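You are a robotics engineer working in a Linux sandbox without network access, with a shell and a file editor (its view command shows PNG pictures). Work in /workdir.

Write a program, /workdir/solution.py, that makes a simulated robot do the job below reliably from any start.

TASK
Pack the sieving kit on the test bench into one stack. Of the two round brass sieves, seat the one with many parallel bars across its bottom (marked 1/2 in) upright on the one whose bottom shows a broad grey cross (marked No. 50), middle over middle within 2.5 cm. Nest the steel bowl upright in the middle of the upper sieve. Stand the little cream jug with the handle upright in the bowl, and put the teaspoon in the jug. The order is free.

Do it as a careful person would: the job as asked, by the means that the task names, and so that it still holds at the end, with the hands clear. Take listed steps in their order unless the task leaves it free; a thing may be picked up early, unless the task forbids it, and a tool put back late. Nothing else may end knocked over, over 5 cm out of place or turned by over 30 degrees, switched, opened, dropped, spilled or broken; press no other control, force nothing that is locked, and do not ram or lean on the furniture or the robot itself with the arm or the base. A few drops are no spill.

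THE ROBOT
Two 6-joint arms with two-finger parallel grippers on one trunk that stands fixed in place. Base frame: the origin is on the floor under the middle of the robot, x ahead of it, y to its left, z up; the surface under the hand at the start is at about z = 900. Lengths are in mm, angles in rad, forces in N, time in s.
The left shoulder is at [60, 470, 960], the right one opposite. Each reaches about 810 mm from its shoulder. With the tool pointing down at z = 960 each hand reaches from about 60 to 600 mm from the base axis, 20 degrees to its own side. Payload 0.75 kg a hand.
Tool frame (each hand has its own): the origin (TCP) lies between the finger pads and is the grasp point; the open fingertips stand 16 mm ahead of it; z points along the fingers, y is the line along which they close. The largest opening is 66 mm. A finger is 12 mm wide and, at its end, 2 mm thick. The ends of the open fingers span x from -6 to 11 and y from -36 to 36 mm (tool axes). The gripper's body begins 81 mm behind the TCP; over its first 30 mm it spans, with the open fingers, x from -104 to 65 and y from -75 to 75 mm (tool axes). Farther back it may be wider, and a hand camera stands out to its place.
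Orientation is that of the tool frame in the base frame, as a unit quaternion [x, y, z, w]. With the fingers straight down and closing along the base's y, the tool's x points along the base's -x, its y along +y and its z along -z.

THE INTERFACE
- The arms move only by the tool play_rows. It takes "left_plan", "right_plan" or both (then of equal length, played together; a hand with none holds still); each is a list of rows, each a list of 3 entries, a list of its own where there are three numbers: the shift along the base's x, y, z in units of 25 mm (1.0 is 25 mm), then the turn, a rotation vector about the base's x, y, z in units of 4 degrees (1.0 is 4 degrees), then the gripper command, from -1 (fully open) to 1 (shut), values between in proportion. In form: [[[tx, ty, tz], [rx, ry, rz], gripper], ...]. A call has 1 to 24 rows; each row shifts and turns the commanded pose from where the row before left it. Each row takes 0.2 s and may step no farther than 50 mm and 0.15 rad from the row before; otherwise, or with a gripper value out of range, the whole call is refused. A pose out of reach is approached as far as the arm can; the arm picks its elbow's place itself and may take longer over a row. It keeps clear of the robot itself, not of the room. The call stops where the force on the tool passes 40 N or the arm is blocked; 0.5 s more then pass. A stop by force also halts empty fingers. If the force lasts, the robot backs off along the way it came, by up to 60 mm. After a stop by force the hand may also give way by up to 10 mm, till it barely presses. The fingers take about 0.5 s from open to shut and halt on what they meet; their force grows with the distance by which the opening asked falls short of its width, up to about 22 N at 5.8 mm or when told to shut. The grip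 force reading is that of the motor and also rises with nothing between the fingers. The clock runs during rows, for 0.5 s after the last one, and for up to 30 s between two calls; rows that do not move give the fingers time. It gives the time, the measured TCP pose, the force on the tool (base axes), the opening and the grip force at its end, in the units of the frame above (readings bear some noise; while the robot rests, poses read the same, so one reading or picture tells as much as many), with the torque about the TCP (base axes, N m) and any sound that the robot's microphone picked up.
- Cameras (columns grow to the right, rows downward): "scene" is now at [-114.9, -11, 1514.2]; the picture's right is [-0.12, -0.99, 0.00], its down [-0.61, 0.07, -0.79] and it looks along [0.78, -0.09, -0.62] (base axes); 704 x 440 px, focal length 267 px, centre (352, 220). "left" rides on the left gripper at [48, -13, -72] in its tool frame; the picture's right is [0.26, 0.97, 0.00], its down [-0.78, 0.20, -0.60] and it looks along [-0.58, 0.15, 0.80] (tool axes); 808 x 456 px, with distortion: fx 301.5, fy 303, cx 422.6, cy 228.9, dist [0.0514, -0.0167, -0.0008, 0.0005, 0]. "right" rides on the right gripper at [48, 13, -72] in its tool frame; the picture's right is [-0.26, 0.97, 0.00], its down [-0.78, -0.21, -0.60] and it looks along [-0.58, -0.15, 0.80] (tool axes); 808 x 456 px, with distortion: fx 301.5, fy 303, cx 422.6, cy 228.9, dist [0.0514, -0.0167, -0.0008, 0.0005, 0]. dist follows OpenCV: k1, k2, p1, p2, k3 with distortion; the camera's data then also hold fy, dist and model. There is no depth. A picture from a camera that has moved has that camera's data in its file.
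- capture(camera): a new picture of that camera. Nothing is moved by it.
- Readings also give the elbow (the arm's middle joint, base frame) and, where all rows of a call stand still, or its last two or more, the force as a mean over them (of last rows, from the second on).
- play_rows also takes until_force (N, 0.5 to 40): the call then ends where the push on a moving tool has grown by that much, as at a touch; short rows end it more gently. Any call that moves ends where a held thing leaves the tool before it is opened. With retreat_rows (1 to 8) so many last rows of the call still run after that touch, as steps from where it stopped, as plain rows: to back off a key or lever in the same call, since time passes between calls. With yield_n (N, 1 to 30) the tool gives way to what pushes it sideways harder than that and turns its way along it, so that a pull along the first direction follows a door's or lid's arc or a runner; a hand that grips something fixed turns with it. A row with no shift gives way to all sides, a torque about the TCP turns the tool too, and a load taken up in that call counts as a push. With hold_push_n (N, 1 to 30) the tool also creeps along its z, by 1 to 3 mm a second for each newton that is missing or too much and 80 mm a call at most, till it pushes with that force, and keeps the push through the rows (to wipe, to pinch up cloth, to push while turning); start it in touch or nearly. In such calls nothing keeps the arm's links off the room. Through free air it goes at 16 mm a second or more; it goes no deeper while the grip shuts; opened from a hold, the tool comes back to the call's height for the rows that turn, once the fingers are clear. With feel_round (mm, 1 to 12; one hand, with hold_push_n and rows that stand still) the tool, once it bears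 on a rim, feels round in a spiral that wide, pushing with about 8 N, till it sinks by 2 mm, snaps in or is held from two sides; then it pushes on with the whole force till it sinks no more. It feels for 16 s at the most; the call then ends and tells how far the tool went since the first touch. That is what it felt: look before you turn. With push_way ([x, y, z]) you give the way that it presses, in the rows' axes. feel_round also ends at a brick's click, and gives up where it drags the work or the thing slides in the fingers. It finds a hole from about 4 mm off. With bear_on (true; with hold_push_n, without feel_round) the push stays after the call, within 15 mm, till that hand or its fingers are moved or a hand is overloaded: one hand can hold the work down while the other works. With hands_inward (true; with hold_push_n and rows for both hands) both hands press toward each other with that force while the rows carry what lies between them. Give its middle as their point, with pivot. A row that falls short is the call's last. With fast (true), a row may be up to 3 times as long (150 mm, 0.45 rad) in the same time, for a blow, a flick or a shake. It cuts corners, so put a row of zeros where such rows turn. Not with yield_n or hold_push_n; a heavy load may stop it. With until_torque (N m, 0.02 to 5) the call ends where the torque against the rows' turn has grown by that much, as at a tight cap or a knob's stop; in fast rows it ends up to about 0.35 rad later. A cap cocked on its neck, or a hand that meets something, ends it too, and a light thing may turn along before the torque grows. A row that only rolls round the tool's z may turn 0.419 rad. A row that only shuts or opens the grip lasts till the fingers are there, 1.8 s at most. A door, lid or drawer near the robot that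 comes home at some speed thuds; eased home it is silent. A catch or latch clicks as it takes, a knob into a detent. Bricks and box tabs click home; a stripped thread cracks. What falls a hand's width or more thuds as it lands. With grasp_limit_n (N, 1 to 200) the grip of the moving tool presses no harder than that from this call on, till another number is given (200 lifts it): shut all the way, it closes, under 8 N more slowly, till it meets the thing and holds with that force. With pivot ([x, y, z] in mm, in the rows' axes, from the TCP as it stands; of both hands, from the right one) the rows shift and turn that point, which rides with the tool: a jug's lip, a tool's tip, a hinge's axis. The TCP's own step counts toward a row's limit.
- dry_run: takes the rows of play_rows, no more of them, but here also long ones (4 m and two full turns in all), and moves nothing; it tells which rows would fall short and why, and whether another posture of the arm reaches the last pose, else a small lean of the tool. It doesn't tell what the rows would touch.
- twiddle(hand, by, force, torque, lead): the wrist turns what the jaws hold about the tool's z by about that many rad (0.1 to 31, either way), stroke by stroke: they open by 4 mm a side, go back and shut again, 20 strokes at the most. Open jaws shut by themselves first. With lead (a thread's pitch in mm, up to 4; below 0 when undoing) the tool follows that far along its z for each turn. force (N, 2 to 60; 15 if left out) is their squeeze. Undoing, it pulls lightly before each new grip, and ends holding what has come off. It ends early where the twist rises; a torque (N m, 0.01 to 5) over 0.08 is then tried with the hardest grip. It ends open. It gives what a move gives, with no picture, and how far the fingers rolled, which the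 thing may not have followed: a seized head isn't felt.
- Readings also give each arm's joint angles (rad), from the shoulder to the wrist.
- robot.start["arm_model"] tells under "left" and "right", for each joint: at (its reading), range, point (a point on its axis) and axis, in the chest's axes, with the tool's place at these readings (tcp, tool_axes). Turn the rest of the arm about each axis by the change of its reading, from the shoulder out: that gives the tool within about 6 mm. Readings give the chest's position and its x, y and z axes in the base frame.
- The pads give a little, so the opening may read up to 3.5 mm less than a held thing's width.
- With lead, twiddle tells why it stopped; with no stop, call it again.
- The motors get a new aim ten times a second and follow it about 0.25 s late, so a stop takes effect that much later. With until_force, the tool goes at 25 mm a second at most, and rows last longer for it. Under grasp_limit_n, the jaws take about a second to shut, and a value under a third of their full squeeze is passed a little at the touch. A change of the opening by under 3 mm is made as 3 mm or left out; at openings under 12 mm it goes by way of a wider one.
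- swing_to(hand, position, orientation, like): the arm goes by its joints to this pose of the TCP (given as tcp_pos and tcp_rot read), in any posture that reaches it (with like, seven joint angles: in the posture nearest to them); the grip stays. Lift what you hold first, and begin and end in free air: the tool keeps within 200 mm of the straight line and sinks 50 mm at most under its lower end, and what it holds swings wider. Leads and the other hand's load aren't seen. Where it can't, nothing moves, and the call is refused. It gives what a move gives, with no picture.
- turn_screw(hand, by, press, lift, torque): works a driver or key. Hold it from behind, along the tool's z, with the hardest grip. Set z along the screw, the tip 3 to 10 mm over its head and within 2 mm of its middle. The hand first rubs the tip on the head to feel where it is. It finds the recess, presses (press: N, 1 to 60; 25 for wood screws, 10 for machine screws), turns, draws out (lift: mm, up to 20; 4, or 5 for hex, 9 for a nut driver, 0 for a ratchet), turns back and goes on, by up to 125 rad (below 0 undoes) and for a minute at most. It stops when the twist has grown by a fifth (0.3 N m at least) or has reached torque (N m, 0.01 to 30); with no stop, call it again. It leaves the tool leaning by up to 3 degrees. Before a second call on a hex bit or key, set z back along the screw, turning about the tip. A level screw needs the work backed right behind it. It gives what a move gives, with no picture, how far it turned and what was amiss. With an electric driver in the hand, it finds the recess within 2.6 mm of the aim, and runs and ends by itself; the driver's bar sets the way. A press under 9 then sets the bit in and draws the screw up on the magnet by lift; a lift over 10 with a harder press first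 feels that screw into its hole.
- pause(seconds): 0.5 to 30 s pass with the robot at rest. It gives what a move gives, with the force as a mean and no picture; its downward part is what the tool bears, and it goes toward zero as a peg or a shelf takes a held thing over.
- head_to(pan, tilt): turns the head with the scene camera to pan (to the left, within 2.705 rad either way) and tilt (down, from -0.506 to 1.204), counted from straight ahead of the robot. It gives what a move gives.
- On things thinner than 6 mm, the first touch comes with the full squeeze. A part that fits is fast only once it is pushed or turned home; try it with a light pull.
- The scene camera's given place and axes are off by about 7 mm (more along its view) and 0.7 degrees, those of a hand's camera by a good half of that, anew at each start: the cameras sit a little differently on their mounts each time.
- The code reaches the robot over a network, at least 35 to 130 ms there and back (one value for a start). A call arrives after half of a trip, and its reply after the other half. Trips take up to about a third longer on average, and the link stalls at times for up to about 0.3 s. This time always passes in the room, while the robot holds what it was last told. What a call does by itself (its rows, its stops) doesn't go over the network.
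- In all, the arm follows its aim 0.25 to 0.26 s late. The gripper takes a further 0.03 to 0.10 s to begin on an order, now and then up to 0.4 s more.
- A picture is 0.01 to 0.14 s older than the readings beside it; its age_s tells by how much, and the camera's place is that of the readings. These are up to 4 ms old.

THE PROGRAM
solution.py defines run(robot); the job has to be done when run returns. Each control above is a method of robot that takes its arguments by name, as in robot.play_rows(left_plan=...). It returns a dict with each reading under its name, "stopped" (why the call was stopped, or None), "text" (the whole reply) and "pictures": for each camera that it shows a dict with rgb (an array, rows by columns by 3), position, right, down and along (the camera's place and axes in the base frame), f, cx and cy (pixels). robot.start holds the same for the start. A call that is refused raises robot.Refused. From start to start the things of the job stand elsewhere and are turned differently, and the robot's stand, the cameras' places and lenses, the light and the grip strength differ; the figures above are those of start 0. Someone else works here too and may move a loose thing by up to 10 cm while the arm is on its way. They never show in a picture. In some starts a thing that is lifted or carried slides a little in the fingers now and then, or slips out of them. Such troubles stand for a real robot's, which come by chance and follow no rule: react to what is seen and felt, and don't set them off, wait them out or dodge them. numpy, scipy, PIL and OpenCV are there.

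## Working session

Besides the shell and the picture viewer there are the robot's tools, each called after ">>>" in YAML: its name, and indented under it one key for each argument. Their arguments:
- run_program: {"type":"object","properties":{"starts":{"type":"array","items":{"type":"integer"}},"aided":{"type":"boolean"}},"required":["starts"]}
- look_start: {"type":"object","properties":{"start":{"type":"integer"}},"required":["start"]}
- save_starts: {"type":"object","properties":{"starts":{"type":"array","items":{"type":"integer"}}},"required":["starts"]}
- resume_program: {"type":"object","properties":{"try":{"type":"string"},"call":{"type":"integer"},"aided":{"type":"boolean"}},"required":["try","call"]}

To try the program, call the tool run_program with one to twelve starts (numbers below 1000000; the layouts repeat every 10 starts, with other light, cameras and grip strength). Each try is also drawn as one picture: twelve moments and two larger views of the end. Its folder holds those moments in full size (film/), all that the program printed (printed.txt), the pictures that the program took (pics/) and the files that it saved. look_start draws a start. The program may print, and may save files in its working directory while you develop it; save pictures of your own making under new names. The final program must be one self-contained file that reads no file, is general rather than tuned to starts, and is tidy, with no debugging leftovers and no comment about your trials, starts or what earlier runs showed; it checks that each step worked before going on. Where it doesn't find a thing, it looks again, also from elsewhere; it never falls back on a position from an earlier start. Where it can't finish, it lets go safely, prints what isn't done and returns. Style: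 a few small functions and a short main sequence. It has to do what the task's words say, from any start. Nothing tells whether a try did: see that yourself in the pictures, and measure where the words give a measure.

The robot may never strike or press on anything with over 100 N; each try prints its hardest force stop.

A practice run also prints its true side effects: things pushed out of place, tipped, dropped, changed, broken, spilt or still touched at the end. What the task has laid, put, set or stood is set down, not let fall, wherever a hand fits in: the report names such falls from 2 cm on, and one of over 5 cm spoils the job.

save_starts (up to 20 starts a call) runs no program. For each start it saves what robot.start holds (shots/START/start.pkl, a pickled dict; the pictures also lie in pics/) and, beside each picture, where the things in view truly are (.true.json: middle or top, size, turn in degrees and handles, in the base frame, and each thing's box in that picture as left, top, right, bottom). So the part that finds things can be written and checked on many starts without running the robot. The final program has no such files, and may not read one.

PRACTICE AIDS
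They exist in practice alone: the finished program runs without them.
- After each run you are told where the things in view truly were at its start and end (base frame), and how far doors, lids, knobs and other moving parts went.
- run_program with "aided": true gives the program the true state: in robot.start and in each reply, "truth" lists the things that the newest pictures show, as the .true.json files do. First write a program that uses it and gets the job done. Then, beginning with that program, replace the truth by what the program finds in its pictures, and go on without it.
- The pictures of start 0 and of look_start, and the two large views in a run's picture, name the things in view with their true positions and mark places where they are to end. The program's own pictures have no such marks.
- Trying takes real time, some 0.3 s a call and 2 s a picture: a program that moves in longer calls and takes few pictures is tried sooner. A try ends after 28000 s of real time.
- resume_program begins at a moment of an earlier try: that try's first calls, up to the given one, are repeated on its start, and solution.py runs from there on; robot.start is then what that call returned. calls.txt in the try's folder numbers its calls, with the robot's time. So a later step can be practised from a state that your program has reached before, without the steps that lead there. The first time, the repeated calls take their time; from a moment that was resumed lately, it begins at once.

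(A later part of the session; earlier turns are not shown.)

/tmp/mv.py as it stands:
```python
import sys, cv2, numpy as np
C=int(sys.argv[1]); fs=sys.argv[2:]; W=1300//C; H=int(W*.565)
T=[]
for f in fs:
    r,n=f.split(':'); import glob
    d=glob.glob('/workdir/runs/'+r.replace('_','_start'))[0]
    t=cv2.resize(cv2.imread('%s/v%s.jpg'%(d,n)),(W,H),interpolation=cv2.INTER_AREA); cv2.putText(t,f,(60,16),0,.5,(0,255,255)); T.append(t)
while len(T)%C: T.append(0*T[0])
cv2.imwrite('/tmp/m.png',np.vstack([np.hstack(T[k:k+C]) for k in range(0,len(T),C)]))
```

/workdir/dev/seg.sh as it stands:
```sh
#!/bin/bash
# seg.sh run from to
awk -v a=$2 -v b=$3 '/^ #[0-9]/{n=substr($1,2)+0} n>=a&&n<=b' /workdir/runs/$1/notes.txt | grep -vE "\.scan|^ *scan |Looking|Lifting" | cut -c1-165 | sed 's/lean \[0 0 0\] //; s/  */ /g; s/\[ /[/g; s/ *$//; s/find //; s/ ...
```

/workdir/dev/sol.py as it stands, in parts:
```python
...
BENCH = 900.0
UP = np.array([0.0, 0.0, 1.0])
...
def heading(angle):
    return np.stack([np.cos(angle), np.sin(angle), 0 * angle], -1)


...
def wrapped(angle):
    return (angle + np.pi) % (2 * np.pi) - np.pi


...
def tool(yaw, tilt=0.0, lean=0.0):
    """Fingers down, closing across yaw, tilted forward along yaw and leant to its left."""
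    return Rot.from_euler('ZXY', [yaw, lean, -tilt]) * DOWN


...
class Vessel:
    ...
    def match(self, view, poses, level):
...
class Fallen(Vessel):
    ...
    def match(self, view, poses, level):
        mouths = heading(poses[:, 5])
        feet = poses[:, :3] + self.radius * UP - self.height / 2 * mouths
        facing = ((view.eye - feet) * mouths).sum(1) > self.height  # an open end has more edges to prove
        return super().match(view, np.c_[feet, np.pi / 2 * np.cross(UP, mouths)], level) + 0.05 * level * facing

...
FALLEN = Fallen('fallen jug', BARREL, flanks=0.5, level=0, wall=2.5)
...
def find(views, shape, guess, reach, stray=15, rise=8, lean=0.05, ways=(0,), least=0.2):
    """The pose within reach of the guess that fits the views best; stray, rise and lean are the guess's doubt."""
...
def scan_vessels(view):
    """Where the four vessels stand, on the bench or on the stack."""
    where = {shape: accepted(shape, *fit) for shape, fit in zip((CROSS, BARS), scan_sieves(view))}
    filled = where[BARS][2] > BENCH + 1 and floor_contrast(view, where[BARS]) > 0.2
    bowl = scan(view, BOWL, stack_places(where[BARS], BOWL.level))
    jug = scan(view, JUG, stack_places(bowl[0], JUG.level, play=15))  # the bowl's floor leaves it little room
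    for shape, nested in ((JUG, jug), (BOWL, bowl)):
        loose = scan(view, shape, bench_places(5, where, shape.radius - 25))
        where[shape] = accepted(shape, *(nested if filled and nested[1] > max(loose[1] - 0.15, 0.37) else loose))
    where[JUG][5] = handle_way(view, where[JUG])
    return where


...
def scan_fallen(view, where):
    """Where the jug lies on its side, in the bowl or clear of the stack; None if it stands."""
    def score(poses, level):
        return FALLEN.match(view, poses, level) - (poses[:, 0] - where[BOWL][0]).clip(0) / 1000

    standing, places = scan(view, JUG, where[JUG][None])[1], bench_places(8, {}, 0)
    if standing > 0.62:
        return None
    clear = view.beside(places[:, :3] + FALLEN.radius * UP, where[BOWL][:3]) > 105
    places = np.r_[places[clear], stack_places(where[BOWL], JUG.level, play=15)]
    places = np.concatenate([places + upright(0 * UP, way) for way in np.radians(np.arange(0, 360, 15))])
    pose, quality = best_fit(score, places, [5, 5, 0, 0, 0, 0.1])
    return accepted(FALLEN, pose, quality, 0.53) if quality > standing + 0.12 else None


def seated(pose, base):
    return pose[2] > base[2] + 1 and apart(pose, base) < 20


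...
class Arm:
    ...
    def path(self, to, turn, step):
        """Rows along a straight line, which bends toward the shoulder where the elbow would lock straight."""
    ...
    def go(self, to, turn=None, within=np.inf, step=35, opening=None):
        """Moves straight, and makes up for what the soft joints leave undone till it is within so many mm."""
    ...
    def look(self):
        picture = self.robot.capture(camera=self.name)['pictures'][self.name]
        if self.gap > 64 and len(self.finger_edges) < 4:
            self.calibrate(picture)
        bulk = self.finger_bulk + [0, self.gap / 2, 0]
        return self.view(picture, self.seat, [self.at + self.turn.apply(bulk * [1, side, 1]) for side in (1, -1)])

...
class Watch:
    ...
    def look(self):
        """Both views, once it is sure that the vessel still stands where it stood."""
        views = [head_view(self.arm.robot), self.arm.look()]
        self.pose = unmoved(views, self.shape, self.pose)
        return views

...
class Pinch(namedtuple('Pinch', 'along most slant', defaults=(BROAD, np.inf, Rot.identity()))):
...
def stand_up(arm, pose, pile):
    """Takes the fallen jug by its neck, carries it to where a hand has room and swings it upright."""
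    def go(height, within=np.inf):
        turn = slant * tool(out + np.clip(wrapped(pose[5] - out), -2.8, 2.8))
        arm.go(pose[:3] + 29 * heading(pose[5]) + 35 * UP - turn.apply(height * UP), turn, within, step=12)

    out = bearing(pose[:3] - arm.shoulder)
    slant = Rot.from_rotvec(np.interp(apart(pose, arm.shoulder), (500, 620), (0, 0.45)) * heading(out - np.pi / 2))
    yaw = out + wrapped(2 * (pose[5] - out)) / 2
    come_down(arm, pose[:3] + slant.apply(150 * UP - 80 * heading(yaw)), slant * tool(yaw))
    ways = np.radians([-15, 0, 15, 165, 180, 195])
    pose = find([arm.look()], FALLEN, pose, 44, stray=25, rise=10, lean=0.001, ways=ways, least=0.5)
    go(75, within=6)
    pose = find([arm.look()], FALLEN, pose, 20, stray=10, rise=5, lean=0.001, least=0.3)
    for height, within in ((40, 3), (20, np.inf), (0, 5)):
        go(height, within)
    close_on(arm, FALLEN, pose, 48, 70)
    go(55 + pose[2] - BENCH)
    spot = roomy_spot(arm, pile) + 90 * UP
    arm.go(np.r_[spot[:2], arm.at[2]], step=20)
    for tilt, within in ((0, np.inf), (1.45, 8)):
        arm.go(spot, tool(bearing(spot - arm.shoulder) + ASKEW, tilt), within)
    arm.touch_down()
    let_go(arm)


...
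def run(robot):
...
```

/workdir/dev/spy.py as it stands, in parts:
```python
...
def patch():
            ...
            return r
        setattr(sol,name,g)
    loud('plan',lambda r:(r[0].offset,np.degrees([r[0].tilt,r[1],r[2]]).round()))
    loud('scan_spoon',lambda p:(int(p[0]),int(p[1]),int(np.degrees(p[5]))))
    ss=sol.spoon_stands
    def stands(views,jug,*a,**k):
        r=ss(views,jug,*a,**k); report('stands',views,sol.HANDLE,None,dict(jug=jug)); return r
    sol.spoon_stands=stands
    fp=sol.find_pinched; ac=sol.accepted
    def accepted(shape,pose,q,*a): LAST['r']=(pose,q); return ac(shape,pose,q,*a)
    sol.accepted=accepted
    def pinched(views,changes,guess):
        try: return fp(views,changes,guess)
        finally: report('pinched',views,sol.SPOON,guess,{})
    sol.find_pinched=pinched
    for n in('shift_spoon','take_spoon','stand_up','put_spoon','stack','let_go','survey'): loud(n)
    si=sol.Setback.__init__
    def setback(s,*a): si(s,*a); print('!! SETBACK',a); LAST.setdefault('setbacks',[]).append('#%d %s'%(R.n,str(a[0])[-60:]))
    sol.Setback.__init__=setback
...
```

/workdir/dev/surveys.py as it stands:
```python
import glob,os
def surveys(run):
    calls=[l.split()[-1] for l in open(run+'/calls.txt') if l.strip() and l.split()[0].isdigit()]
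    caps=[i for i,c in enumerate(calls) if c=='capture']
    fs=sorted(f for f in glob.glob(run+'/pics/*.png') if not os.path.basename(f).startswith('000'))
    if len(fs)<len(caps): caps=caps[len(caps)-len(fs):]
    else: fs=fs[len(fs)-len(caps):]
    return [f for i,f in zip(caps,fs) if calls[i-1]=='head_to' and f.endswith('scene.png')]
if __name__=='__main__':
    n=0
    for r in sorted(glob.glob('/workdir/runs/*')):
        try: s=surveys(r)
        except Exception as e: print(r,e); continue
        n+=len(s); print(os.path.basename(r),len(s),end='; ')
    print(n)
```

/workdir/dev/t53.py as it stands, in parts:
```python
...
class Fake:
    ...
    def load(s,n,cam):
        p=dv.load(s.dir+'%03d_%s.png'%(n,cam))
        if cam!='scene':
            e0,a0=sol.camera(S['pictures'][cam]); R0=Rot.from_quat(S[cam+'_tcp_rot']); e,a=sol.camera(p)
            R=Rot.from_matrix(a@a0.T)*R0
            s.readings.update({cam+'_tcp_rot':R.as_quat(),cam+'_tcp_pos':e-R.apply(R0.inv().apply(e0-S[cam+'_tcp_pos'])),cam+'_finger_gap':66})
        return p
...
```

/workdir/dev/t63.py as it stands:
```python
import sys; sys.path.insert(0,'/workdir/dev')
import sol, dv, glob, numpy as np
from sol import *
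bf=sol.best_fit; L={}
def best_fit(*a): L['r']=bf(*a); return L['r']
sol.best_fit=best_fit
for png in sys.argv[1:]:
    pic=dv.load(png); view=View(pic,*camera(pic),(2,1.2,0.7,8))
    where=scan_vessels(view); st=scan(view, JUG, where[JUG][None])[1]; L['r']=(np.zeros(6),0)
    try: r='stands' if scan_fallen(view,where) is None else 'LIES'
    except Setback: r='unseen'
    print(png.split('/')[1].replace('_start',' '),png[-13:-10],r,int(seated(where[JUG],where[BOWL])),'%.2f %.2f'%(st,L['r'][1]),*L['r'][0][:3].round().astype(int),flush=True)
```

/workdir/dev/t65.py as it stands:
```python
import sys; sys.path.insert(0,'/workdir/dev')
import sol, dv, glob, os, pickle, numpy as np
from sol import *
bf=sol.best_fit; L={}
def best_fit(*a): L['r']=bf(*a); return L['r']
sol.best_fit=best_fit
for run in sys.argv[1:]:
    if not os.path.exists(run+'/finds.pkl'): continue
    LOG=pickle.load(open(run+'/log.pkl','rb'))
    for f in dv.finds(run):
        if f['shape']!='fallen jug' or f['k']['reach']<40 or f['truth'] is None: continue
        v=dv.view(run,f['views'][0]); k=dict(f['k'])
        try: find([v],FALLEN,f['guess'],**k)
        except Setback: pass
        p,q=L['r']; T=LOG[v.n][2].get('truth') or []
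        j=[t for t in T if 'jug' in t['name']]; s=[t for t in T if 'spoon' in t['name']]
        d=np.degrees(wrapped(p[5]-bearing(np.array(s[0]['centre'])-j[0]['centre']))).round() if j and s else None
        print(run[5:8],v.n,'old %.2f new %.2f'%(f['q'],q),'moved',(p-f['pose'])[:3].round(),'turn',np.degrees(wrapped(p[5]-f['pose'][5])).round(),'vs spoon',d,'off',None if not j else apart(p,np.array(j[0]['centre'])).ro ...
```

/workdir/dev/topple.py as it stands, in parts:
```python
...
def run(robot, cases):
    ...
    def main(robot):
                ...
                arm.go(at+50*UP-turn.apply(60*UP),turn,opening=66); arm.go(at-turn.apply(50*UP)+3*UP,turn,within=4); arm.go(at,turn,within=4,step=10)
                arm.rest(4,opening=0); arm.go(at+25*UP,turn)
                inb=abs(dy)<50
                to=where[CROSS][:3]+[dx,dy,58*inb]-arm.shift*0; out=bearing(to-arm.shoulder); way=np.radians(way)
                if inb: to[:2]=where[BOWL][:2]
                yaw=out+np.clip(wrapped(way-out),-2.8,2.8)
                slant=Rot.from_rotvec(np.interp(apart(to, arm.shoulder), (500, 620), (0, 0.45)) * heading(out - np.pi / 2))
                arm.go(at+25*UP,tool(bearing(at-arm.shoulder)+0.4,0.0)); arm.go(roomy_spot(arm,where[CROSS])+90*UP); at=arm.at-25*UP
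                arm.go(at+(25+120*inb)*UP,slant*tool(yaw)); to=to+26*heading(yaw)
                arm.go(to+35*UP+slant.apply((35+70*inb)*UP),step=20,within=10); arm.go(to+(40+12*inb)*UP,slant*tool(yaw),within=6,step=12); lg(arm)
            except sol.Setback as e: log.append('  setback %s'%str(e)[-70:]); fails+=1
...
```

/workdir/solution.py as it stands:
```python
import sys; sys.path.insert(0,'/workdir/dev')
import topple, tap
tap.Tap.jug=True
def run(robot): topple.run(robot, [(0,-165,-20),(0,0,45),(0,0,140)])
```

View /tmp/m.png

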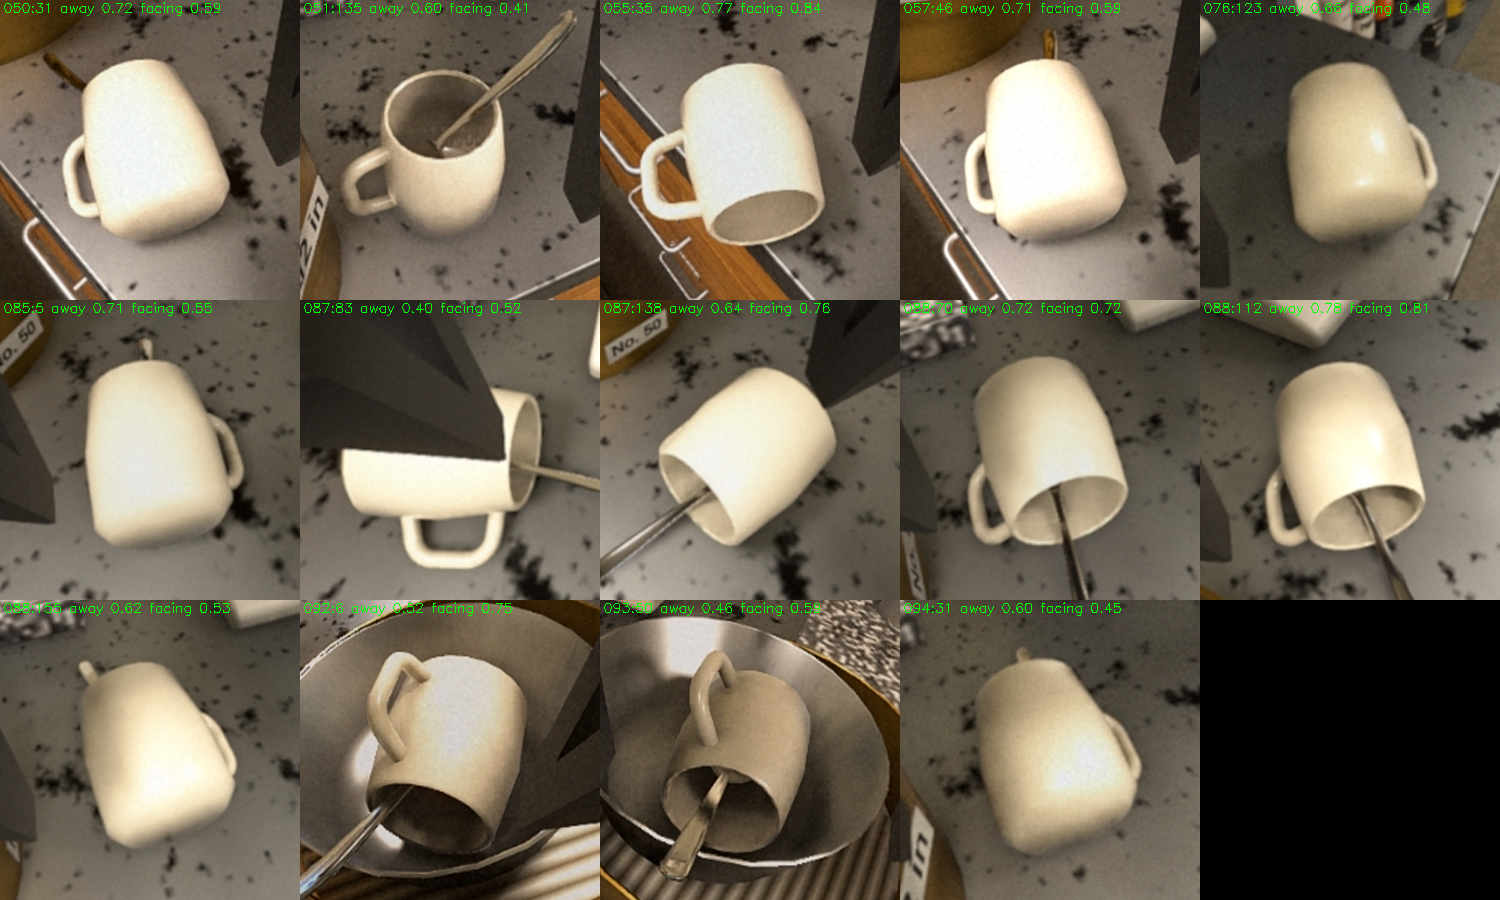

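```bash
cd /workdir && python3 - <<'EOF'
s=open('dev/sol.py').read()
s=s.replace("level) + 0.05 * level * facing  # an open end has more edges to prove","level) + 0.14 * facing  # an open end has more edges to prove").replace("level) + 0.05 * level * facing","level) + 0.14 * facing")
s=s.replace("if quality > standing + 0.12 else None","if quality > standing + 0.15 else None")
s=s.replace('''    ways = np.radians([-15, 0, 15, 165, 180, 195])
    pose = find([arm.look()], FALLEN, pose, 44, stray=25, rise=10, lean=0.001, ways=ways, least=0.5)
''','''    pose = find_fallen(arm.look(), pose)
''')
s=s.replace('''def seated(pose, base):''','''def find_fallen(view, guess):
    """The lying jug from nearby, with its mouth at whichever end fits better."""
    poses = np.array([find([view], FALLEN, guess, 44, stray=25, rise=10, lean=0.001, ways=ways, least=0)
                      for ways in np.radians([(-15, 0, 15), (165, 180, 195)])])
    scores = FALLEN.match(view, poses, 2)
    return accepted(FALLEN, poses[scores.argmax()], scores.max(), 0.56)


def seated(pose, base):''')
open('dev/sol.py','w').write(s)
t=open('dev/t65.py').read()
t=t.replace("try: find([v],FALLEN,f['guess'],**k)","try: find_fallen(v,f['guess'])").replace("sol.best_fit=best_fit","""ac=sol.accepted
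def accepted(s,p,q,l=0.2): L['r']=(p,q); return ac(s,p,q,l)
sol.accepted=accepted""").replace("f['truth'] is None:","f['truth'] is None or (run[5:8]=='052' and f['views'][0]['n'] not in (62,126,219)):")
open('dev/t65.py','w').write(t)
EOF
grep -n "facing" dev/sol.py
(OMP_NUM_THREADS=1 python3 dev/t65.py runs/05* runs/07* > /tmp/a.txt &  OMP_NUM_THREADS=1 python3 dev/t65.py runs/08* runs/09* > /tmp/b.txt; wait); cat /tmp/a.txt /tmp/b.txt | sed 's/  */ /g; s/moved.*turn/turn/'
(OMP_NUM_THREADS=1 python3 dev/t63.py $(cat /tmp/l1) > /tmp/a.txt &  OMP_NUM_THREADS=1 python3 dev/t63.py $(cat /tmp/l2) > /tmp/b.txt; wait); cat /tmp/a.txt /tmp/b.txt | sort > /tmp/e.txt; grep -c "stands 1" /tmp/e.txt; grep "stands 1" /tmp/e.txt | awk '{print $7-$6}' | sort -g | tail -3; diff <(cut -d' ' -f1-5 /tmp/d.txt) <(cut -d' ' -f1-5 /tmp/e.txt); grep LIES /tmp/e.txt | awk '{print $7-$6}' | sort -g | head -3;  grep "083 253" /tmp/e.txt
```

```text
195:        facing = ((view.eye - feet) * mouths).sum(1) > self.height  # an open end has more edges to prove
196:        return super().match(view, np.c_[feet, np.pi / 2 * np.cross(UP, mouths)], level) + 0.14 * facing
050 31 old 0.72 new 0.72 turn 0.0 vs spoon -11.0 off 26.0
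051 35 old 0.70 new 0.70 turn 0.0 vs spoon -1.0 off 24.0
051 135 old 0.61 new 0.62 turn -0.0 vs spoon 57.0 off 46.0
052 62 old 0.44 new 0.50 turn -175.0 vs spoon 52.0 off 280.0
052 126 old 0.44 new 0.52 turn -174.0 vs spoon 52.0 off 281.0
052 219 old 0.43 new 0.50 turn -174.0 vs spoon 52.0 off 281.0
053 60 old 0.68 new 0.69 turn -0.0 vs spoon 1.0 off 27.0
054 34 old 0.65 new 0.66 turn -0.0 vs spoon 6.0 off 28.0
054 57 old 0.66 new 0.67 turn -0.0 vs spoon 7.0 off 27.0
055 35 old 0.77 new 0.88 turn 178.0 vs spoon 98.0 off 24.0
057 46 old 0.70 new 0.71 turn 0.0 vs spoon 20.0 off 27.0
057 67 old 0.68 new 0.69 turn -1.0 vs spoon 17.0 off 28.0
057 88 old 0.67 new 0.68 turn -1.0 vs spoon 13.0 off 28.0
057 108 old 0.69 new 0.71 turn 0.0 vs spoon 12.0 off 27.0
057 127 old 0.68 new 0.70 turn -0.0 vs spoon 7.0 off 27.0
058 30 old 0.71 new 0.72 turn -0.0 vs spoon -5.0 off 26.0
058 51 old 0.68 new 0.68 turn -1.0 vs spoon 6.0 off 26.0
076 123 old 0.66 new 0.66 turn -0.0 vs spoon -142.0 off 12.0
085 5 old 0.71 new 0.71 turn -0.0 vs spoon -12.0 off 10.0
085 26 old 0.69 new 0.69 turn -0.0 vs spoon -15.0 off 10.0
085 45 old 0.72 new 0.73 turn -0.0 vs spoon -16.0 off 9.0
087 5 old 0.72 new 0.72 turn -0.0 vs spoon -12.0 off 10.0
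087 32 old 0.67 new 0.68 turn -0.0 vs spoon -7.0 off 12.0
087 83 old 0.52 new 0.56 turn 0.0 vs spoon -6.0 off 15.0
087 138 old 0.76 new 0.80 turn 0.0 vs spoon -3.0 off 13.0
088 5 old 0.71 new 0.71 turn -0.0 vs spoon -12.0 off 10.0
088 70 old 0.72 new 0.76 turn 0.0 vs spoon -6.0 off 14.0
088 112 old 0.81 new 0.85 turn -0.0 vs spoon -18.0 off 14.0
088 155 old 0.62 new 0.63 turn 0.0 vs spoon -19.0 off 9.0
092 6 old 0.75 new 0.80 turn 0.0 vs spoon 11.0 off 17.0
093 6 old 0.76 new 0.81 turn -0.0 vs spoon 10.0 off 17.0
093 50 old 0.59 new 0.65 turn 0.0 vs spoon -5.0 off 19.0
093 96 old 0.33 new 0.39 turn 0.0 vs spoon -71.0 off 337.0
093 103 old 0.34 new 0.41 turn -0.0 vs spoon 154.0 off 279.0
094 31 old 0.45 new 0.60 turn -164.0 vs spoon 0.0 off 12.0
094 38 old 0.43 new 0.61 turn -166.0 vs spoon -2.0 off 12.0
66
0.09
0.09
0.09
7,8c7,8
< 053 202 258 unseen 0
< 053 202 269 stands 0
---
> 053 202 258 LIES 0
> 053 202 269 unseen 0
0.19
0.19
0.3
083 253 170 LIES 0 0.30 0.61 409 17 958
083 253 178 LIES 0 0.27 0.59 415 16 958
083 253 189 LIES 0 0.29 0.61 411 16 958
083 253 200 LIES 0 0.32 0.62 409 17 958
083 253 302 LIES 0 0.31 0.64 412 16 958
083 253 312 LIES 0 0.32 0.62 409 17 958
```

>>> resume_program:
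  try: "084_start259"
  call: 123
  aided: true

```text
start 259: the program ran to its end; ended at 307 s after 94 calls; force stops 0; side effects: creamer jug tipped; picture: runs/095_start259/film.png
truly, at the start (base frame, mm): test sieve middle [515.0, 219.0, 926.0], turned -3.0 degrees; test sieve middle [492.0, -19.0, 926.0], turned -82.0 degrees; weighing bowl middle [458.0, -425.0, 930.0], turned 93.0 degrees; creamer jug middle [462.0, -250.0, 937.0], turned 0.0 degrees; teaspoon middle [460.0, -165.0, 907.0], turned 0.0 degrees; pan of damp stone middle [460.0, 440.0, 952.0], turned -87.0 degrees; pan of damp stone middle [460.0, 440.0, 917.0], turned -90.0 degrees; tin of asphalt binder middle [460.0, 610.0, 927.0], turned 0.0 degrees; asphalt core middle [460.0, 720.0, 931.0], turned 0.0 degrees; sample cup middle [610.0, 440.0, 955.0], turned 0.0 degrees; sample oven power switch middle [556.0, 665.0, 957.0], turned to -12.0 degrees (shut -12.0, open 12.0); sample oven door middle [545.0, 773.0, 1137.0], turned to 0.0 degrees (shut 0.0, open 110.0); gauge plunger middle [705.0, -100.0, 1093.0], slid to -0.0 (shut 0.0, open 75.0)
truly, at the end (base frame, mm): test sieve middle [490.0, -19.0, 978.0], turned -38.0 degrees; test sieve middle [492.0, -19.0, 926.0], turned -82.0 degrees; weighing bowl middle [499.0, -30.0, 986.0], turned 107.0 degrees; creamer jug middle [467.0, -48.0, 1010.0], turned -88.0 degrees; teaspoon middle [492.0, -31.0, 998.0], turned -146.0 degrees; pan of damp stone middle [460.0, 440.0, 952.0], turned -87.0 degrees; pan of damp stone middle [460.0, 440.0, 917.0], turned -90.0 degrees; tin of asphalt binder middle [460.0, 610.0, 927.0], turned 0.0 degrees; asphalt core middle [460.0, 720.0, 931.0], turned 0.0 degrees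; sample oven power switch middle [556.0, 665.0, 957.0], turned to -12.0 degrees (shut -12.0, open 12.0); sample cup middle [610.0, 440.0, 955.0], turned 0.0 degrees; sample oven door middle [545.0, 773.0, 1137.0], turned to 0.0 degrees (shut 0.0, open 110.0); bench balance tare key middle [599.0, -455.0, 938.0], slid to -0.0 (shut 0.0, open 3.0)
truly, parts that move: sample oven power switch turns from -12 (shut) to 12 (open) degrees: -12 at the start, -12 to -12 on the way, -12 at the end; sample oven door turns from 0 (shut) to 110 (open) degrees: 0 at the start, 0 to 0 on the way, 0 at the end; gauge plunger slides from 0 (shut) to 75 (open) mm: -0 at the start, -0 to -0 on the way, -0 at the end; bench balance tare key slides from 0 (shut) to 3 (open) mm: -0 at the start, -0 to -0 on the way, -0 at the end; bags drawer slides from 0 (shut) to 368 (open) mm: 0 at the start, 0 to 0 on the way, 0 at the end; hot plate dial turns from 0 (shut) to 140 (open) degrees: 0 at the start, 0 to 0 on the way, 0 at the end
['#83 the jug is not to be seen', '#88 the fallen jug is not to be seen', '#92 the jug is not to be seen']
see [([462, -250, 937], 0), ([464, -234, 968], 67)] 0.05 None
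lay (0, -165, -20)
see [([469, -187, 925], 86), ([507, -198, 909], 6)] 0.07 ([487, -176], 335)
see [([507, -285, 937], 0), ([484, -300, 967], 119)] 0.10 None
lay (0, 0, 45)
  setback the jug is not to be seen
see [([467, -48, 1010], 131), ([492, -31, 998], 20)] 0.12 ([297, 79], 113)
  setback the fallen jug is not to be seen
  setback the jug is not to be seen
```

```bash
cd /workdir && dev/seg.sh 095_start259 28 50 | cut -c1-150; echo; dev/seg.sh 095_start259 66 84 | cut -c1-150; python3 - <<'EOF'
import sys; sys.path.insert(0,'/workdir/dev')
import cv2,numpy as np
from surveys import surveys
fs=surveys('/workdir/runs/095_start259')[-3:]
T=[]
for f in fs:
    S=cv2.imread(f); T.append(cv2.resize(S[110:230,270:450],(480,320),interpolation=cv2.INTER_CUBIC))
cv2.imwrite('/tmp/m.png',np.hstack(T))
EOF
```

```text
 #29 r d [151 321 -70] at [400 -151 1093] F [-16 -18 -14] gap 65.9 ([469, -187, 925], 86) ([507, -198, 909], 6)
 #30 r d [6 3 -46] at [407 -145 1046] F [8 8 9] gap 65.9 ([469, -187, 925], 86) ([507, -198, 909], 6)
 [r31] fallen jug q0.59 [480 -179 894] d[-8 -3 -6] lean [0 0 340] ERR [6 -4 6] true [474 -174 888] tilt 86 yaw -111.0
 [r31] fallen jug q0.48 [456 -171 907] d[-31 5 7] lean [0 0 524] ERR [-18 3 19] true [474 -174 888] tilt 86 yaw -111.0
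 #32 r d [96 -47 -43] at [500 -196 1002] F [-21 -12 -7] gap 65.9 ([469, -187, 925], 86) ([507, -198, 909], 6)
 [r33] fallen jug q0.43 [470 -180 902] d[-10 -2 9] lean [0 0 340] ERR [-4 -6 15] true [474 -174 888] tilt 86 yaw -111.0
 #34 r d [-5 4 -24] at [498 -192 975] F [13 8 6] gap 65.9 ([469, -187, 925], 86) ([507, -198, 909], 6)
 #35 r d [-3 0 3] at [497 -191 973] F [15 9 6] gap 65.9 ([469, -187, 925], 86) ([507, -198, 909], 6)
 #36 r d [-2 -1 4] at [494 -192 969] F [23 13 3] gap 65.9 ([469, -187, 925], 86) ([507, -198, 909], 6)
 #37 r d [1 0 8] at [494 -192 976] F [22 14 5] gap 65.9 ([469, -187, 925], 86) ([507, -198, 909], 6)
 #38 r d [2 1 -19] at [496 -191 969] F [14 8 6] gap 65.9 ([469, -187, 925], 86) ([507, -198, 909], 6)
 #39 r d [2 1 -31] at [497 -190 946] F [5 3 7] gap 65.9 ([469, -187, 925], 86) ([507, -198, 909], 6)
 #40 r d [0 0 -9] at [496 -191 934] F [-14 -8 -1] gap 65.9 ([470, -187, 925], 87) ([507, -198, 909], 5)
 #41 r d [0 0 0] at [496 -190 934] F [-10 -5 2] gap 59.4 ([469, -190, 929], 98) ([506, -198, 912], 5)
 #42 r d [-2 -2 61] at [495 -192 978] F [-11 -5 -11] gap 59.4 ([467, -192, 973], 99) ([505, -201, 946], 20)
 #43 r d [4 -82 0] at [501 -273 980] F [23 10 5] gap 59.4 ([474, -273, 975], 99) ([512, -281, 948], 20)
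 #44 r d [-2 -1 10] at [496 -276 1000] F [-19 -7 -9] gap 59.4 ([485, -300, 996], 100) ([510, -270, 969], 23)
 #45 r d [3 2 -10] at [502 -272 998] F [4 2 6] gap 59.4 ([512, -280, 974], 17) ([527, -257, 1002], 68)
 #46 r d [-3 -2 -8] at [499 -275 990] F [4 2 6] gap 59.0 ([509, -283, 966], 17) ([523, -260, 994], 68)
 #47 r PUSH 3.4s [0 0 0] at [499 -275 966] F [4 0 9] gap 59.0 ([509, -283, 942], 15) ([524, -261, 971], 69)
== let_go [right]
 #48 r d [0 0 0] at [498 -275 963] F [1 1 5] gap 65.9 ([508, -285, 937], 0) ([485, -300, 967], 119)
 #49 r d [0 0 30] at [496 -275 975] F [-2 0 -10] gap 65.9 ([507, -285, 937], 0) ([484, -300, 967], 119)
 #50 r d [2 1 63] at [499 -275 1035] F [-2 0 -10] gap 65.9 ([507, -285, 937], 0) ([484, -300, 967], 119)
== survey []

 #66 r d [1 0 15] at [488 -290 1007] F [-18 -8 -9] gap 58.3 ([473, -312, 981], 80) ([500, -290, 975], 16)
 #67 r d [-11 15 -15] at [479 -275 993] F [10 3 4] gap 58.0 ([465, -297, 968], 81) ([491, -275, 961], 16)
 #68 r d [0 0 120] at [482 -270 1099] F [13 5 3] gap 58.0 ([476, -283, 1066], 58) ([503, -262, 1074], 26)
 #69 r d [-19 226 -9] at [461 -48 1099] F [-20 -24 -18] gap 58.0 ([455, -62, 1066], 57) ([482, -40, 1074], 28)
 #70 r d [2 4 -10] at [462 -43 1090] F [-6 -6 -2] gap 58.0 ([454, -57, 1057], 58) ([481, -35, 1064], 26)
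 #71 r d [1 -1 0] at [463 -43 1090] F [7 9 9] gap 58.0 ([456, -57, 1057], 58) ([482, -35, 1064], 26)
 #72 r d [0 -1 -1] at [463 -44 1088] F [5 6 6] gap 58.0 ([456, -57, 1055], 58) ([483, -36, 1062], 26)
 #73 r d [32 34 -76] at [493 -13 1025] F [-2 -1 9] gap 56.9 ([473, -39, 1016], 124) ([495, -17, 1000], 22)
 #74 r d [3 3 -14] at [494 -9 1021] F [-17 -18 5] gap 56.9 ([473, -36, 1013], 129) ([499, -16, 1000], 21)
 #75 r d [1 -1 -9] at [495 -7 1018] F [-2 2 18] gap 56.9 ([474, -34, 1012], 132) ([500, -16, 1000], 21)
 #76 r d [0 -3 -7] at [496 -6 1010] F [-11 -7 8] gap 56.5 ([474, -35, 1009], 140) ([501, -19, 998], 20)
== let_go [right]
 #77 r d [0 0 0] at [497 -10 995] F [16 18 18] gap 65.9 ([470, -35, 1010], 138) ([497, -19, 1001], 18)
 #78 r d [-8 -9 30] at [491 -17 995] F [9 10 -1] gap 65.9 ([466, -42, 1011], 136) ([493, -25, 1001], 17)
 #79 r d [-18 -18 75] at [476 -36 1065] F [-4 -4 -10] gap 65.9 ([467, -48, 1010], 131) ([492, -31, 998], 20)
== survey []
 #80 r d [-12 -14 25] at [465 -48 1098] F [22 24 13] gap 65.9 ([467, -48, 1010], 131) ([492, -31, 998], 20)
 #81 r d [-215 -422 62] at [250 -473 1186] F [9 0 9] gap 65.9 ([467, -48, 1010], 131) ([492, -31, 998], 20)
!! SETBACK (the jug is not to be seen,)
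== survey []
== stand_up [left]
```

View /tmp/m.png

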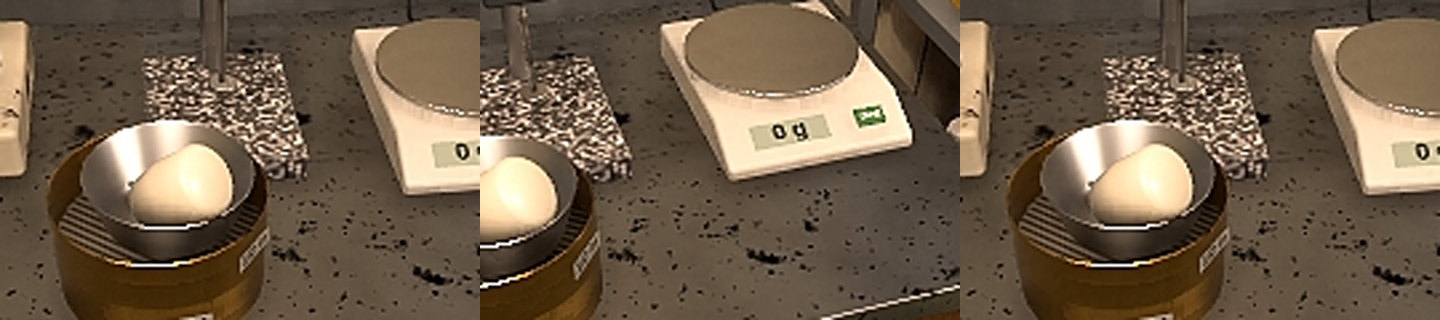

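```bash
cd /workdir && python3 - <<'EOF'
s=open('dev/sol.py').read()
s=s.replace('''        where[shape] = accepted(shape, *(nested if filled and nested[1] > max(loose[1] - 0.15, 0.37) else loose))
''','''        where[shape] = accepted(shape, *(nested if filled and nested[1] > max(loose[1] - 0.15, 0.37) else loose), 0.1)
''')
open('dev/sol.py','w').write(s)
t=open('dev/topple.py').read()
t=t.replace("+67*UP","+62*UP").replace("to=to+26*heading(yaw)","to=to+30*heading(yaw)").replace("arm.go(to+35*UP+slant.apply((35+70*inb)*UP),step=20,within=10)","arm.go(to+35*UP+slant.apply((35+70*inb)*UP),step=20,within=10); arm.go(to+(35+45*inb)*UP,step=20)")
open('dev/topple.py','w').write(t)
EOF
awk 'length>120' dev/sol.py; sed -i 's/\[(0,-165,-20),(0,0,45),(0,0,140)\]/[(0,0,-130),(0,0,140),(0,0,20)]/' solution.py
```

```text
(no output)
```

>>> resume_program:
  try: "084_start259"
  call: 123
  aided: true

```text
start 259: the program ran to its end; ended at 419 s after 153 calls; force stops 0; side effects: creamer jug tipped; teaspoon on the floor; picture: runs/096_start259/film.png
truly, at the start (base frame, mm): test sieve middle [515.0, 219.0, 926.0], turned -3.0 degrees; test sieve middle [492.0, -19.0, 926.0], turned -82.0 degrees; weighing bowl middle [458.0, -425.0, 930.0], turned 93.0 degrees; creamer jug middle [462.0, -250.0, 937.0], turned 0.0 degrees; teaspoon middle [460.0, -165.0, 907.0], turned 0.0 degrees; pan of damp stone middle [460.0, 440.0, 952.0], turned -87.0 degrees; pan of damp stone middle [460.0, 440.0, 917.0], turned -90.0 degrees; tin of asphalt binder middle [460.0, 610.0, 927.0], turned 0.0 degrees; asphalt core middle [460.0, 720.0, 931.0], turned 0.0 degrees; sample cup middle [610.0, 440.0, 955.0], turned 0.0 degrees; sample oven power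 switch middle [556.0, 665.0, 957.0], turned to -12.0 degrees (shut -12.0, open 12.0); sample oven door middle [545.0, 773.0, 1137.0], turned to 0.0 degrees (shut 0.0, open 110.0); gauge plunger middle [705.0, -100.0, 1093.0], slid to -0.0 (shut 0.0, open 75.0)
truly, at the end (base frame, mm): test sieve middle [458.0, -34.0, 978.0], turned -31.0 degrees; test sieve middle [492.0, -19.0, 926.0], turned -82.0 degrees; weighing bowl middle [440.0, -42.0, 986.0], turned 113.0 degrees; creamer jug middle [443.0, -40.0, 985.0], turned -76.0 degrees; gauge plunger middle [705.0, -100.0, 1093.0], slid to -0.0 (shut 0.0, open 75.0); pan of damp stone middle [460.0, 440.0, 952.0], turned -87.0 degrees; core height gauge middle [730.0, -100.0, 1040.0], turned -90.0 degrees; pan of damp stone middle [460.0, 440.0, 917.0], turned -90.0 degrees; tin of asphalt binder middle [460.0, 610.0, 927.0], turned 0.0 degrees; bench balance tare key middle [599.0, -455.0, 938.0], slid to -0.0 (shut 0.0, open 3.0); bags drawer middle [540.0, -200.0, 696.0], slid to 0.0 (shut 0.0, open 368.0); bench balance middle [710.0, -390.0, 929.0], turned -90.0 degrees; asphalt core middle [460.0, 720.0, 931.0], turned 0.0 degrees; hot plate dial middle [634.0, 185.0, 939.0], turned to 0.0 degrees (shut 0.0, open 140.0); sample oven power switch middle [556.0, 665.0, 957.0], turned to -12.0 degrees (shut -12.0, open 12.0); sample oven door middle [545.0, 773.0, 1137.0], turned to 0.0 degrees (shut 0.0, open 110.0)
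truly, parts that move: sample oven power switch turns from -12 (shut) to 12 (open) degrees: -12 at the start, -12 to -12 on the way, -12 at the end; sample oven door turns from 0 (shut) to 110 (open) degrees: 0 at the start, 0 to 0 on the way, 0 at the end; gauge plunger slides from 0 (shut) to 75 (open) mm: -0 at the start, -0 to -0 on the way, -0 at the end; bench balance tare key slides from 0 (shut) to 3 (open) mm: -0 at the start, -0 to -0 on the way, -0 at the end; bags drawer slides from 0 (shut) to 368 (open) mm: 0 at the start, 0 to 0 on the way, 0 at the end; hot plate dial turns from 0 (shut) to 140 (open) degrees: 0 at the start, 0 to 0 on the way, 0 at the end
['#144 the fallen jug is not to be seen', '#151 the fallen jug is not to be seen']
see [([462, -250, 937], 0), ([464, -234, 968], 67)] 0.06 None
lay (0, 0, -130)
see [([487, -12, 985], 86), ([460, -59, 1002], 34)] 0.23 ([514, -12], 238)
see [([519, -264, 937], 0), ([172, -160, 48], 44)] 0.07 None
lay (0, 0, 140)
see [([465, -15, 986], 86)] 0.32 ([478, -18], 141)
see [([513, -274, 937], 0)] 0.10 None
lay (0, 0, 20)
see [([443, -40, 985], 86)] 0.37 ([472, -29], 98)
  setback the fallen jug is not to be seen
see [([443, -40, 985], 86)] 0.36 ([471, -29], 98)
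  setback the fallen jug is not to be seen
```

```bash
cd /workdir && dev/seg.sh 096_start259 28 56 | cut -c1-140; python3 - <<'EOF'
import pickle
L=pickle.load(open('/workdir/runs/096_start259/log.pkl','rb')); last=None
for n,(k,kw,r) in enumerate(L):
    T=r.get('truth') or []
    s=[t['centre'][:2] for t in T if ('sieve' in t['name'] and t['centre'][2]>960) or 'bowl' in t['name']]
    if len(s)==2 and (last is None or max(abs(a-b) for p,q in zip(s,last) for a,b in zip(p,q))>4): print(n,s,end='; '); last=s
EOF
grep -nE "^== (stand_up|let_go)" -A1 runs/096_start259/notes.txt | grep -oE "== [a-z_]+|#[0-9]+" | tr '\n' ' '
```

```text
 #28 r d [-229 -424 69] at [254 -470 1167] F [9 0 10] gap 65.9 ([487, -12, 985], 86) ([460, -59, 1002], 34)
== stand_up [right]
 #31 r d [178 348 -57] at [426 -126 1104] F [-12 -12 -10] gap 65.9 ([487, -12, 985], 86) ([460, -59, 1002], 34)
 #32 r d [5 4 -44] at [433 -119 1068] F [4 2 8] gap 65.9 ([487, -12, 985], 86) ([460, -59, 1002], 34)
 [r33] fallen jug q0.81 [496 -4 954] d[-17 8 -4] lean [0 0 243] ERR [-3 14 7] true [499 -19 948] tilt 86 yaw 151.0
 [r33] fallen jug q0.66 [491 -13 954] d[-22 -1 -4] lean [0 0 426] ERR [-7 5 7] true [499 -19 948] tilt 86 yaw 151.0
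 #34 r d [23 54 -9] at [455 -63 1047] F [14 13 10] gap 65.9 ([487, -12, 985], 86) ([460, -59, 1002], 34)
 #35 r d [5 11 -2] at [462 -51 1031] F [20 21 9] gap 65.9 ([498, -7, 985], 86) ([463, -50, 1002], 34)
 #36 r d [-2 -2 26] at [461 -53 1056] F [19 21 10] gap 65.9 ([498, -7, 985], 86) ([463, -50, 1002], 34)
 [r37] fallen jug q0.68 [503 -12 961] d[7 -8 6] lean [0 0 234] ERR [-6 3 13] true [509 -15 948] tilt 86 yaw 143.0
 #38 r d [13 5 -25] at [469 -49 1054] F [2 3 7] gap 65.9 ([498, -7, 985], 86) ([463, -50, 1002], 34)
 #39 r d [5 1 -22] at [474 -50 1031] F [-2 0 3] gap 65.9 ([498, -7, 985], 86) ([463, -50, 1002], 34)
 #40 r d [6 8 -17] at [480 -44 1013] F [-16 -18 -4] gap 65.9 ([497, -7, 985], 86) ([463, -50, 1002], 34)
 #41 r d [6 8 -18] at [486 -38 998] F [-11 -14 2] gap 65.9 ([493, -8, 991], 96) ([458, -50, 1003], 28)
 #42 r d [0 0 0] at [488 -36 998] F [-16 -19 -1] gap 61.2 ([495, -6, 991], 98) ([459, -48, 1003], 28)
 #43 r d [-37 -35 102] at [456 -66 1068] F [-1 -2 -12] gap 60.8 ([462, -36, 1062], 99) ([407, -102, 972], 85)
 #44 r d [45 -207 0] at [498 -273 1085] F [19 7 5] gap 60.8 [heard: thud, thud] ([506, -243, 1079], 101) ([172, -160, 48], 44)
 #45 r d [2 0 -95] at [499 -276 984] F [24 11 4] gap 60.8 ([485, -300, 969], 78) ([172, -160, 48], 44)
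 #46 r d [1 3 6] at [498 -271 1009] F [4 2 6] gap 60.8 ([516, -268, 984], 14) ([172, -160, 48], 44)
 #47 r d [2 -2 -19] at [500 -274 990] F [1 2 5] gap 60.8 ([518, -271, 964], 14) ([172, -160, 48], 44)
 #48 r PUSH 3.3s [0 0 0] at [500 -273 967] F [1 0 11] gap 60.8 ([518, -271, 942], 13) ([172, -160, 48], 44)
== let_go [right]
 #49 r d [0 0 0] at [499 -273 963] F [0 1 4] gap 65.9 ([519, -264, 937], 0) ([172, -160, 48], 44)
 #50 r d [0 0 30] at [497 -274 975] F [1 1 -10] gap 65.9 ([519, -264, 937], 0) ([172, -160, 48], 44)
 #51 r d [2 1 63] at [503 -274 1036] F [-2 -2 -10] gap 65.9 ([519, -264, 937], 0) ([172, -160, 48], 44)
== survey []
 #52 r d [0 0 54] at [504 -273 1089] F [-2 -2 -10] gap 65.9 ([519, -264, 937], 0) ([172, -160, 48], 44)
 #53 r d [-254 -197 71] at [248 -472 1178] F [-8 1 -14] gap 65.9 ([519, -264, 937], 0) ([172, -160, 48], 44)
 #56 r d [228 156 -84] at [471 -317 1090] F [-14 -1 -7] gap 65.9 ([519, -264, 937], 0) ([172, -160, 48], 44)
0 [[490.0, -19.0], [499.0, -20.0]]; 25 [[490.0, -19.0], [492.0, -24.0]]; 35 [[490.0, -19.0], [497.0, -20.0]]; 41 [[490.0, -19.0], [492.0, -21.0]]; 43 [[490.0, -19.0], [483.0, -28.0]]; 73 [[490.0, -19.0], [477.0, -22.0]]; 75 [[487.0, -20.0], [472.0, -25.0]]; 77 [[484.0, -21.0], [465.0, -27.0]]; 95 [[484.0, -21.0], [474.0, -23.0]]; 100 [[458.0, -34.0], [439.0, -38.0]]; == let_go #25 == stand_up #31 == let_go #49 == let_go #76 == stand_up #82 == let_go #105 == let_go #135 == stand_up #142 == stand_up #149 
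```

```bash
cd /workdir && dev/seg.sh 096_start259 82 104 | cut -c1-130; python3 /tmp/mv.py 3 096_259:084r 096_259:089r 096_259:144r 2>/dev/null || ls runs/096_start259/v*r.jpg
```

```text
 #82 r d [116 450 -28] at [365 -22 1136] F [-14 -23 -18] gap 65.9 ([465, -15, 986], 86)
 #83 r d [8 8 -44] at [373 -7 1077] F [16 26 12] gap 65.9 ([465, -15, 986], 86)
 #84 r d [0 -6 15] at [373 -13 1092] F [14 25 13] gap 65.9 ([465, -15, 986], 86)
 [r85] fallen jug q0.70 [460 -19 960] d[-18 -2 2] lean [0 0 145] ERR [3 6 11] true [457 -26 948] tilt 86 yaw 52.0
 [r85] fallen jug q0.70 [456 -19 961] d[-21 -1 3] lean [0 0 319] ERR [0 7 13] true [457 -26 948] tilt 86 yaw 52.0
 #86 r d [21 -29 -23] at [393 -48 1080] F [-4 -6 -3] gap 65.9 ([465, -15, 986], 86) ([173, -160, 47], 43)
 #87 r d [20 15 -6] at [398 -40 1081] F [0 1 3] gap 65.9 ([465, -15, 986], 86) ([173, -160, 47], 43)
 #88 r d [16 14 -18] at [415 -24 1044] F [17 24 10] gap 65.9 ([465, -15, 986], 86) ([173, -160, 47], 43)
 #89 r d [0 -2 19] at [414 -25 1057] F [-2 -2 -9] gap 65.9 ([465, -15, 986], 86) ([173, -160, 47], 43)
 #90 r d [0 -1 6] at [416 -26 1063] F [0 0 -8] gap 65.9 ([465, -15, 986], 86) ([173, -160, 47], 43)
 [r91] fallen jug q0.50 [459 -24 964] d[-1 -5 4] lean [0 0 139] ERR [2 2 15] true [457 -26 948] tilt 86 yaw 52.0
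 #92 r d [10 9 -28] at [424 -21 1064] F [3 4 8] gap 65.9 ([465, -15, 986], 86)
 #93 r d [2 3 -29] at [425 -18 1034] F [0 1 5] gap 65.9 ([465, -15, 986], 86)
 #94 r d [6 6 -17] at [431 -13 1026] F [-12 -15 4] gap 65.2 ([465, -16, 987], 86)
 #95 r d [6 8 -27] at [439 -6 1007] F [-10 -14 10] gap 65.2 ([468, -13, 997], 101)
 #96 r d [-2 1 -8] at [440 -5 1006] F [-7 -12 14] gap 64.8 ([468, -13, 997], 101)
 #97 r d [-3 0 -7] at [440 -6 1006] F [-9 -17 13] gap 64.4 ([468, -13, 997], 101)
 #98 r d [-3 0 -7] at [440 -6 1006] F [13 10 34] gap 64.1 ([468, -13, 997], 101)
 #99 r d [0 0 0] at [439 -5 1004] F [4 -1 26] gap 60.5 ([468, -12, 997], 102)
 #100 r d [-36 -37 103] at [397 -38 1041] F [0 -2 -10] gap 60.5 ([425, -45, 1032], 104)
 #101 r d [99 -235 0] at [497 -270 1054] F [15 6 2] gap 60.1 ([527, -278, 1043], 94)
 #102 r d [-1 -3 -64] at [489 -277 1002] F [-21 -10 -10] gap 60.1 ([477, -303, 987], 94)
 #103 r d [7 4 -12] at [498 -271 993] F [4 2 6] gap 60.1 ([516, -270, 966], 9)
 #104 r PUSH 3.3s [0 0 0] at [499 -272 967] F [2 -1 9] gap 60.1 ([517, -270, 940], 8)
== let_go [right]
runs/096_start259/v006r.jpg
runs/096_start259/v007r.jpg
runs/096_start259/v033r.jpg
runs/096_start259/v037r.jpg
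runs/096_start259/v059r.jpg
runs/096_start259/v060r.jpg
runs/096_start259/v085r.jpg
runs/096_start259/v091r.jpg
runs/096_start259/v115r.jpg
runs/096_start259/v116r.jpg
runs/096_start259/v144r.jpg
runs/096_start259/v151r.jpg
```

```bash
cd /workdir && python3 - <<'EOF'
s=open('dev/sol.py').read()
s=s.replace('''    def go(height, within=np.inf):
        turn = slant * tool(out + np.clip(wrapped(pose[5] - out), -2.8, 2.8))
        arm.go(pose[:3] + 29 * heading(pose[5]) + 35 * UP - turn.apply(height * UP), turn, within, step=12)
''','''    def go(height, within, tilt=0.0):
        turn = slant * tool(out + np.clip(wrapped(pose[5] - out), -2.8, 2.8), tilt)
        arm.go(pose[:3] + 29 * heading(pose[5]) + 35 * UP + slant.apply(height * UP), turn, within, step=12)
''')
s=s.replace('''    go(55 + pose[2] - BENCH)
''','''    for height, tilt in ((10, 0), (65, 0.4)):  # the mouth rises, so that the spoon stays in
        go(height + pose[2] - BENCH, 15, tilt)
''')
s=s.replace("((0, np.inf), (1.45, 8))","((0.6, np.inf), (1.45, 8))")
s=s.replace("((40, 3), (20, np.inf), (0, 5))","((40, 3), (20, np.inf), (0, 7))")
open('dev/sol.py','w').write(s)
EOF
sed -n '/^def stand_up/,/^def withdraw/p' dev/sol.py; sed -i 's/\[(0,0,-130),(0,0,140),(0,0,20)\]/[(0,0,-130),(0,-180,-100),(-10,-170,100),(0,0,140)]/' solution.py
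```

```text
def stand_up(arm, pose, pile):
    """Takes the fallen jug by its neck, carries it to where a hand has room and swings it upright."""
    def go(height, within, tilt=0.0):
        turn = slant * tool(out + np.clip(wrapped(pose[5] - out), -2.8, 2.8), tilt)
        arm.go(pose[:3] + 29 * heading(pose[5]) + 35 * UP + slant.apply(height * UP), turn, within, step=12)

    out = bearing(pose[:3] - arm.shoulder)
    slant = Rot.from_rotvec(np.interp(apart(pose, arm.shoulder), (500, 620), (0, 0.45)) * heading(out - np.pi / 2))
    yaw = out + wrapped(2 * (pose[5] - out)) / 2
    come_down(arm, pose[:3] + slant.apply(150 * UP - 80 * heading(yaw)), slant * tool(yaw))
    pose = find_fallen(arm.look(), pose)
    go(75, within=6)
    pose = find([arm.look()], FALLEN, pose, 20, stray=10, rise=5, lean=0.001, least=0.3)
    for height, within in ((40, 3), (20, np.inf), (0, 7)):
        go(height, within)
    close_on(arm, FALLEN, pose, 48, 70)
    for height, tilt in ((10, 0), (65, 0.4)):  # the mouth rises, so that the spoon stays in
        go(height + pose[2] - BENCH, 15, tilt)
    spot = roomy_spot(arm, pile) + 90 * UP
    arm.go(np.r_[spot[:2], arm.at[2]], step=20)
    for tilt, within in ((0.6, np.inf), (1.45, 8)):
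        arm.go(spot, tool(bearing(spot - arm.shoulder) + ASKEW, tilt), within)
    arm.touch_down()
    let_go(arm)


def withdraw(arm):
```

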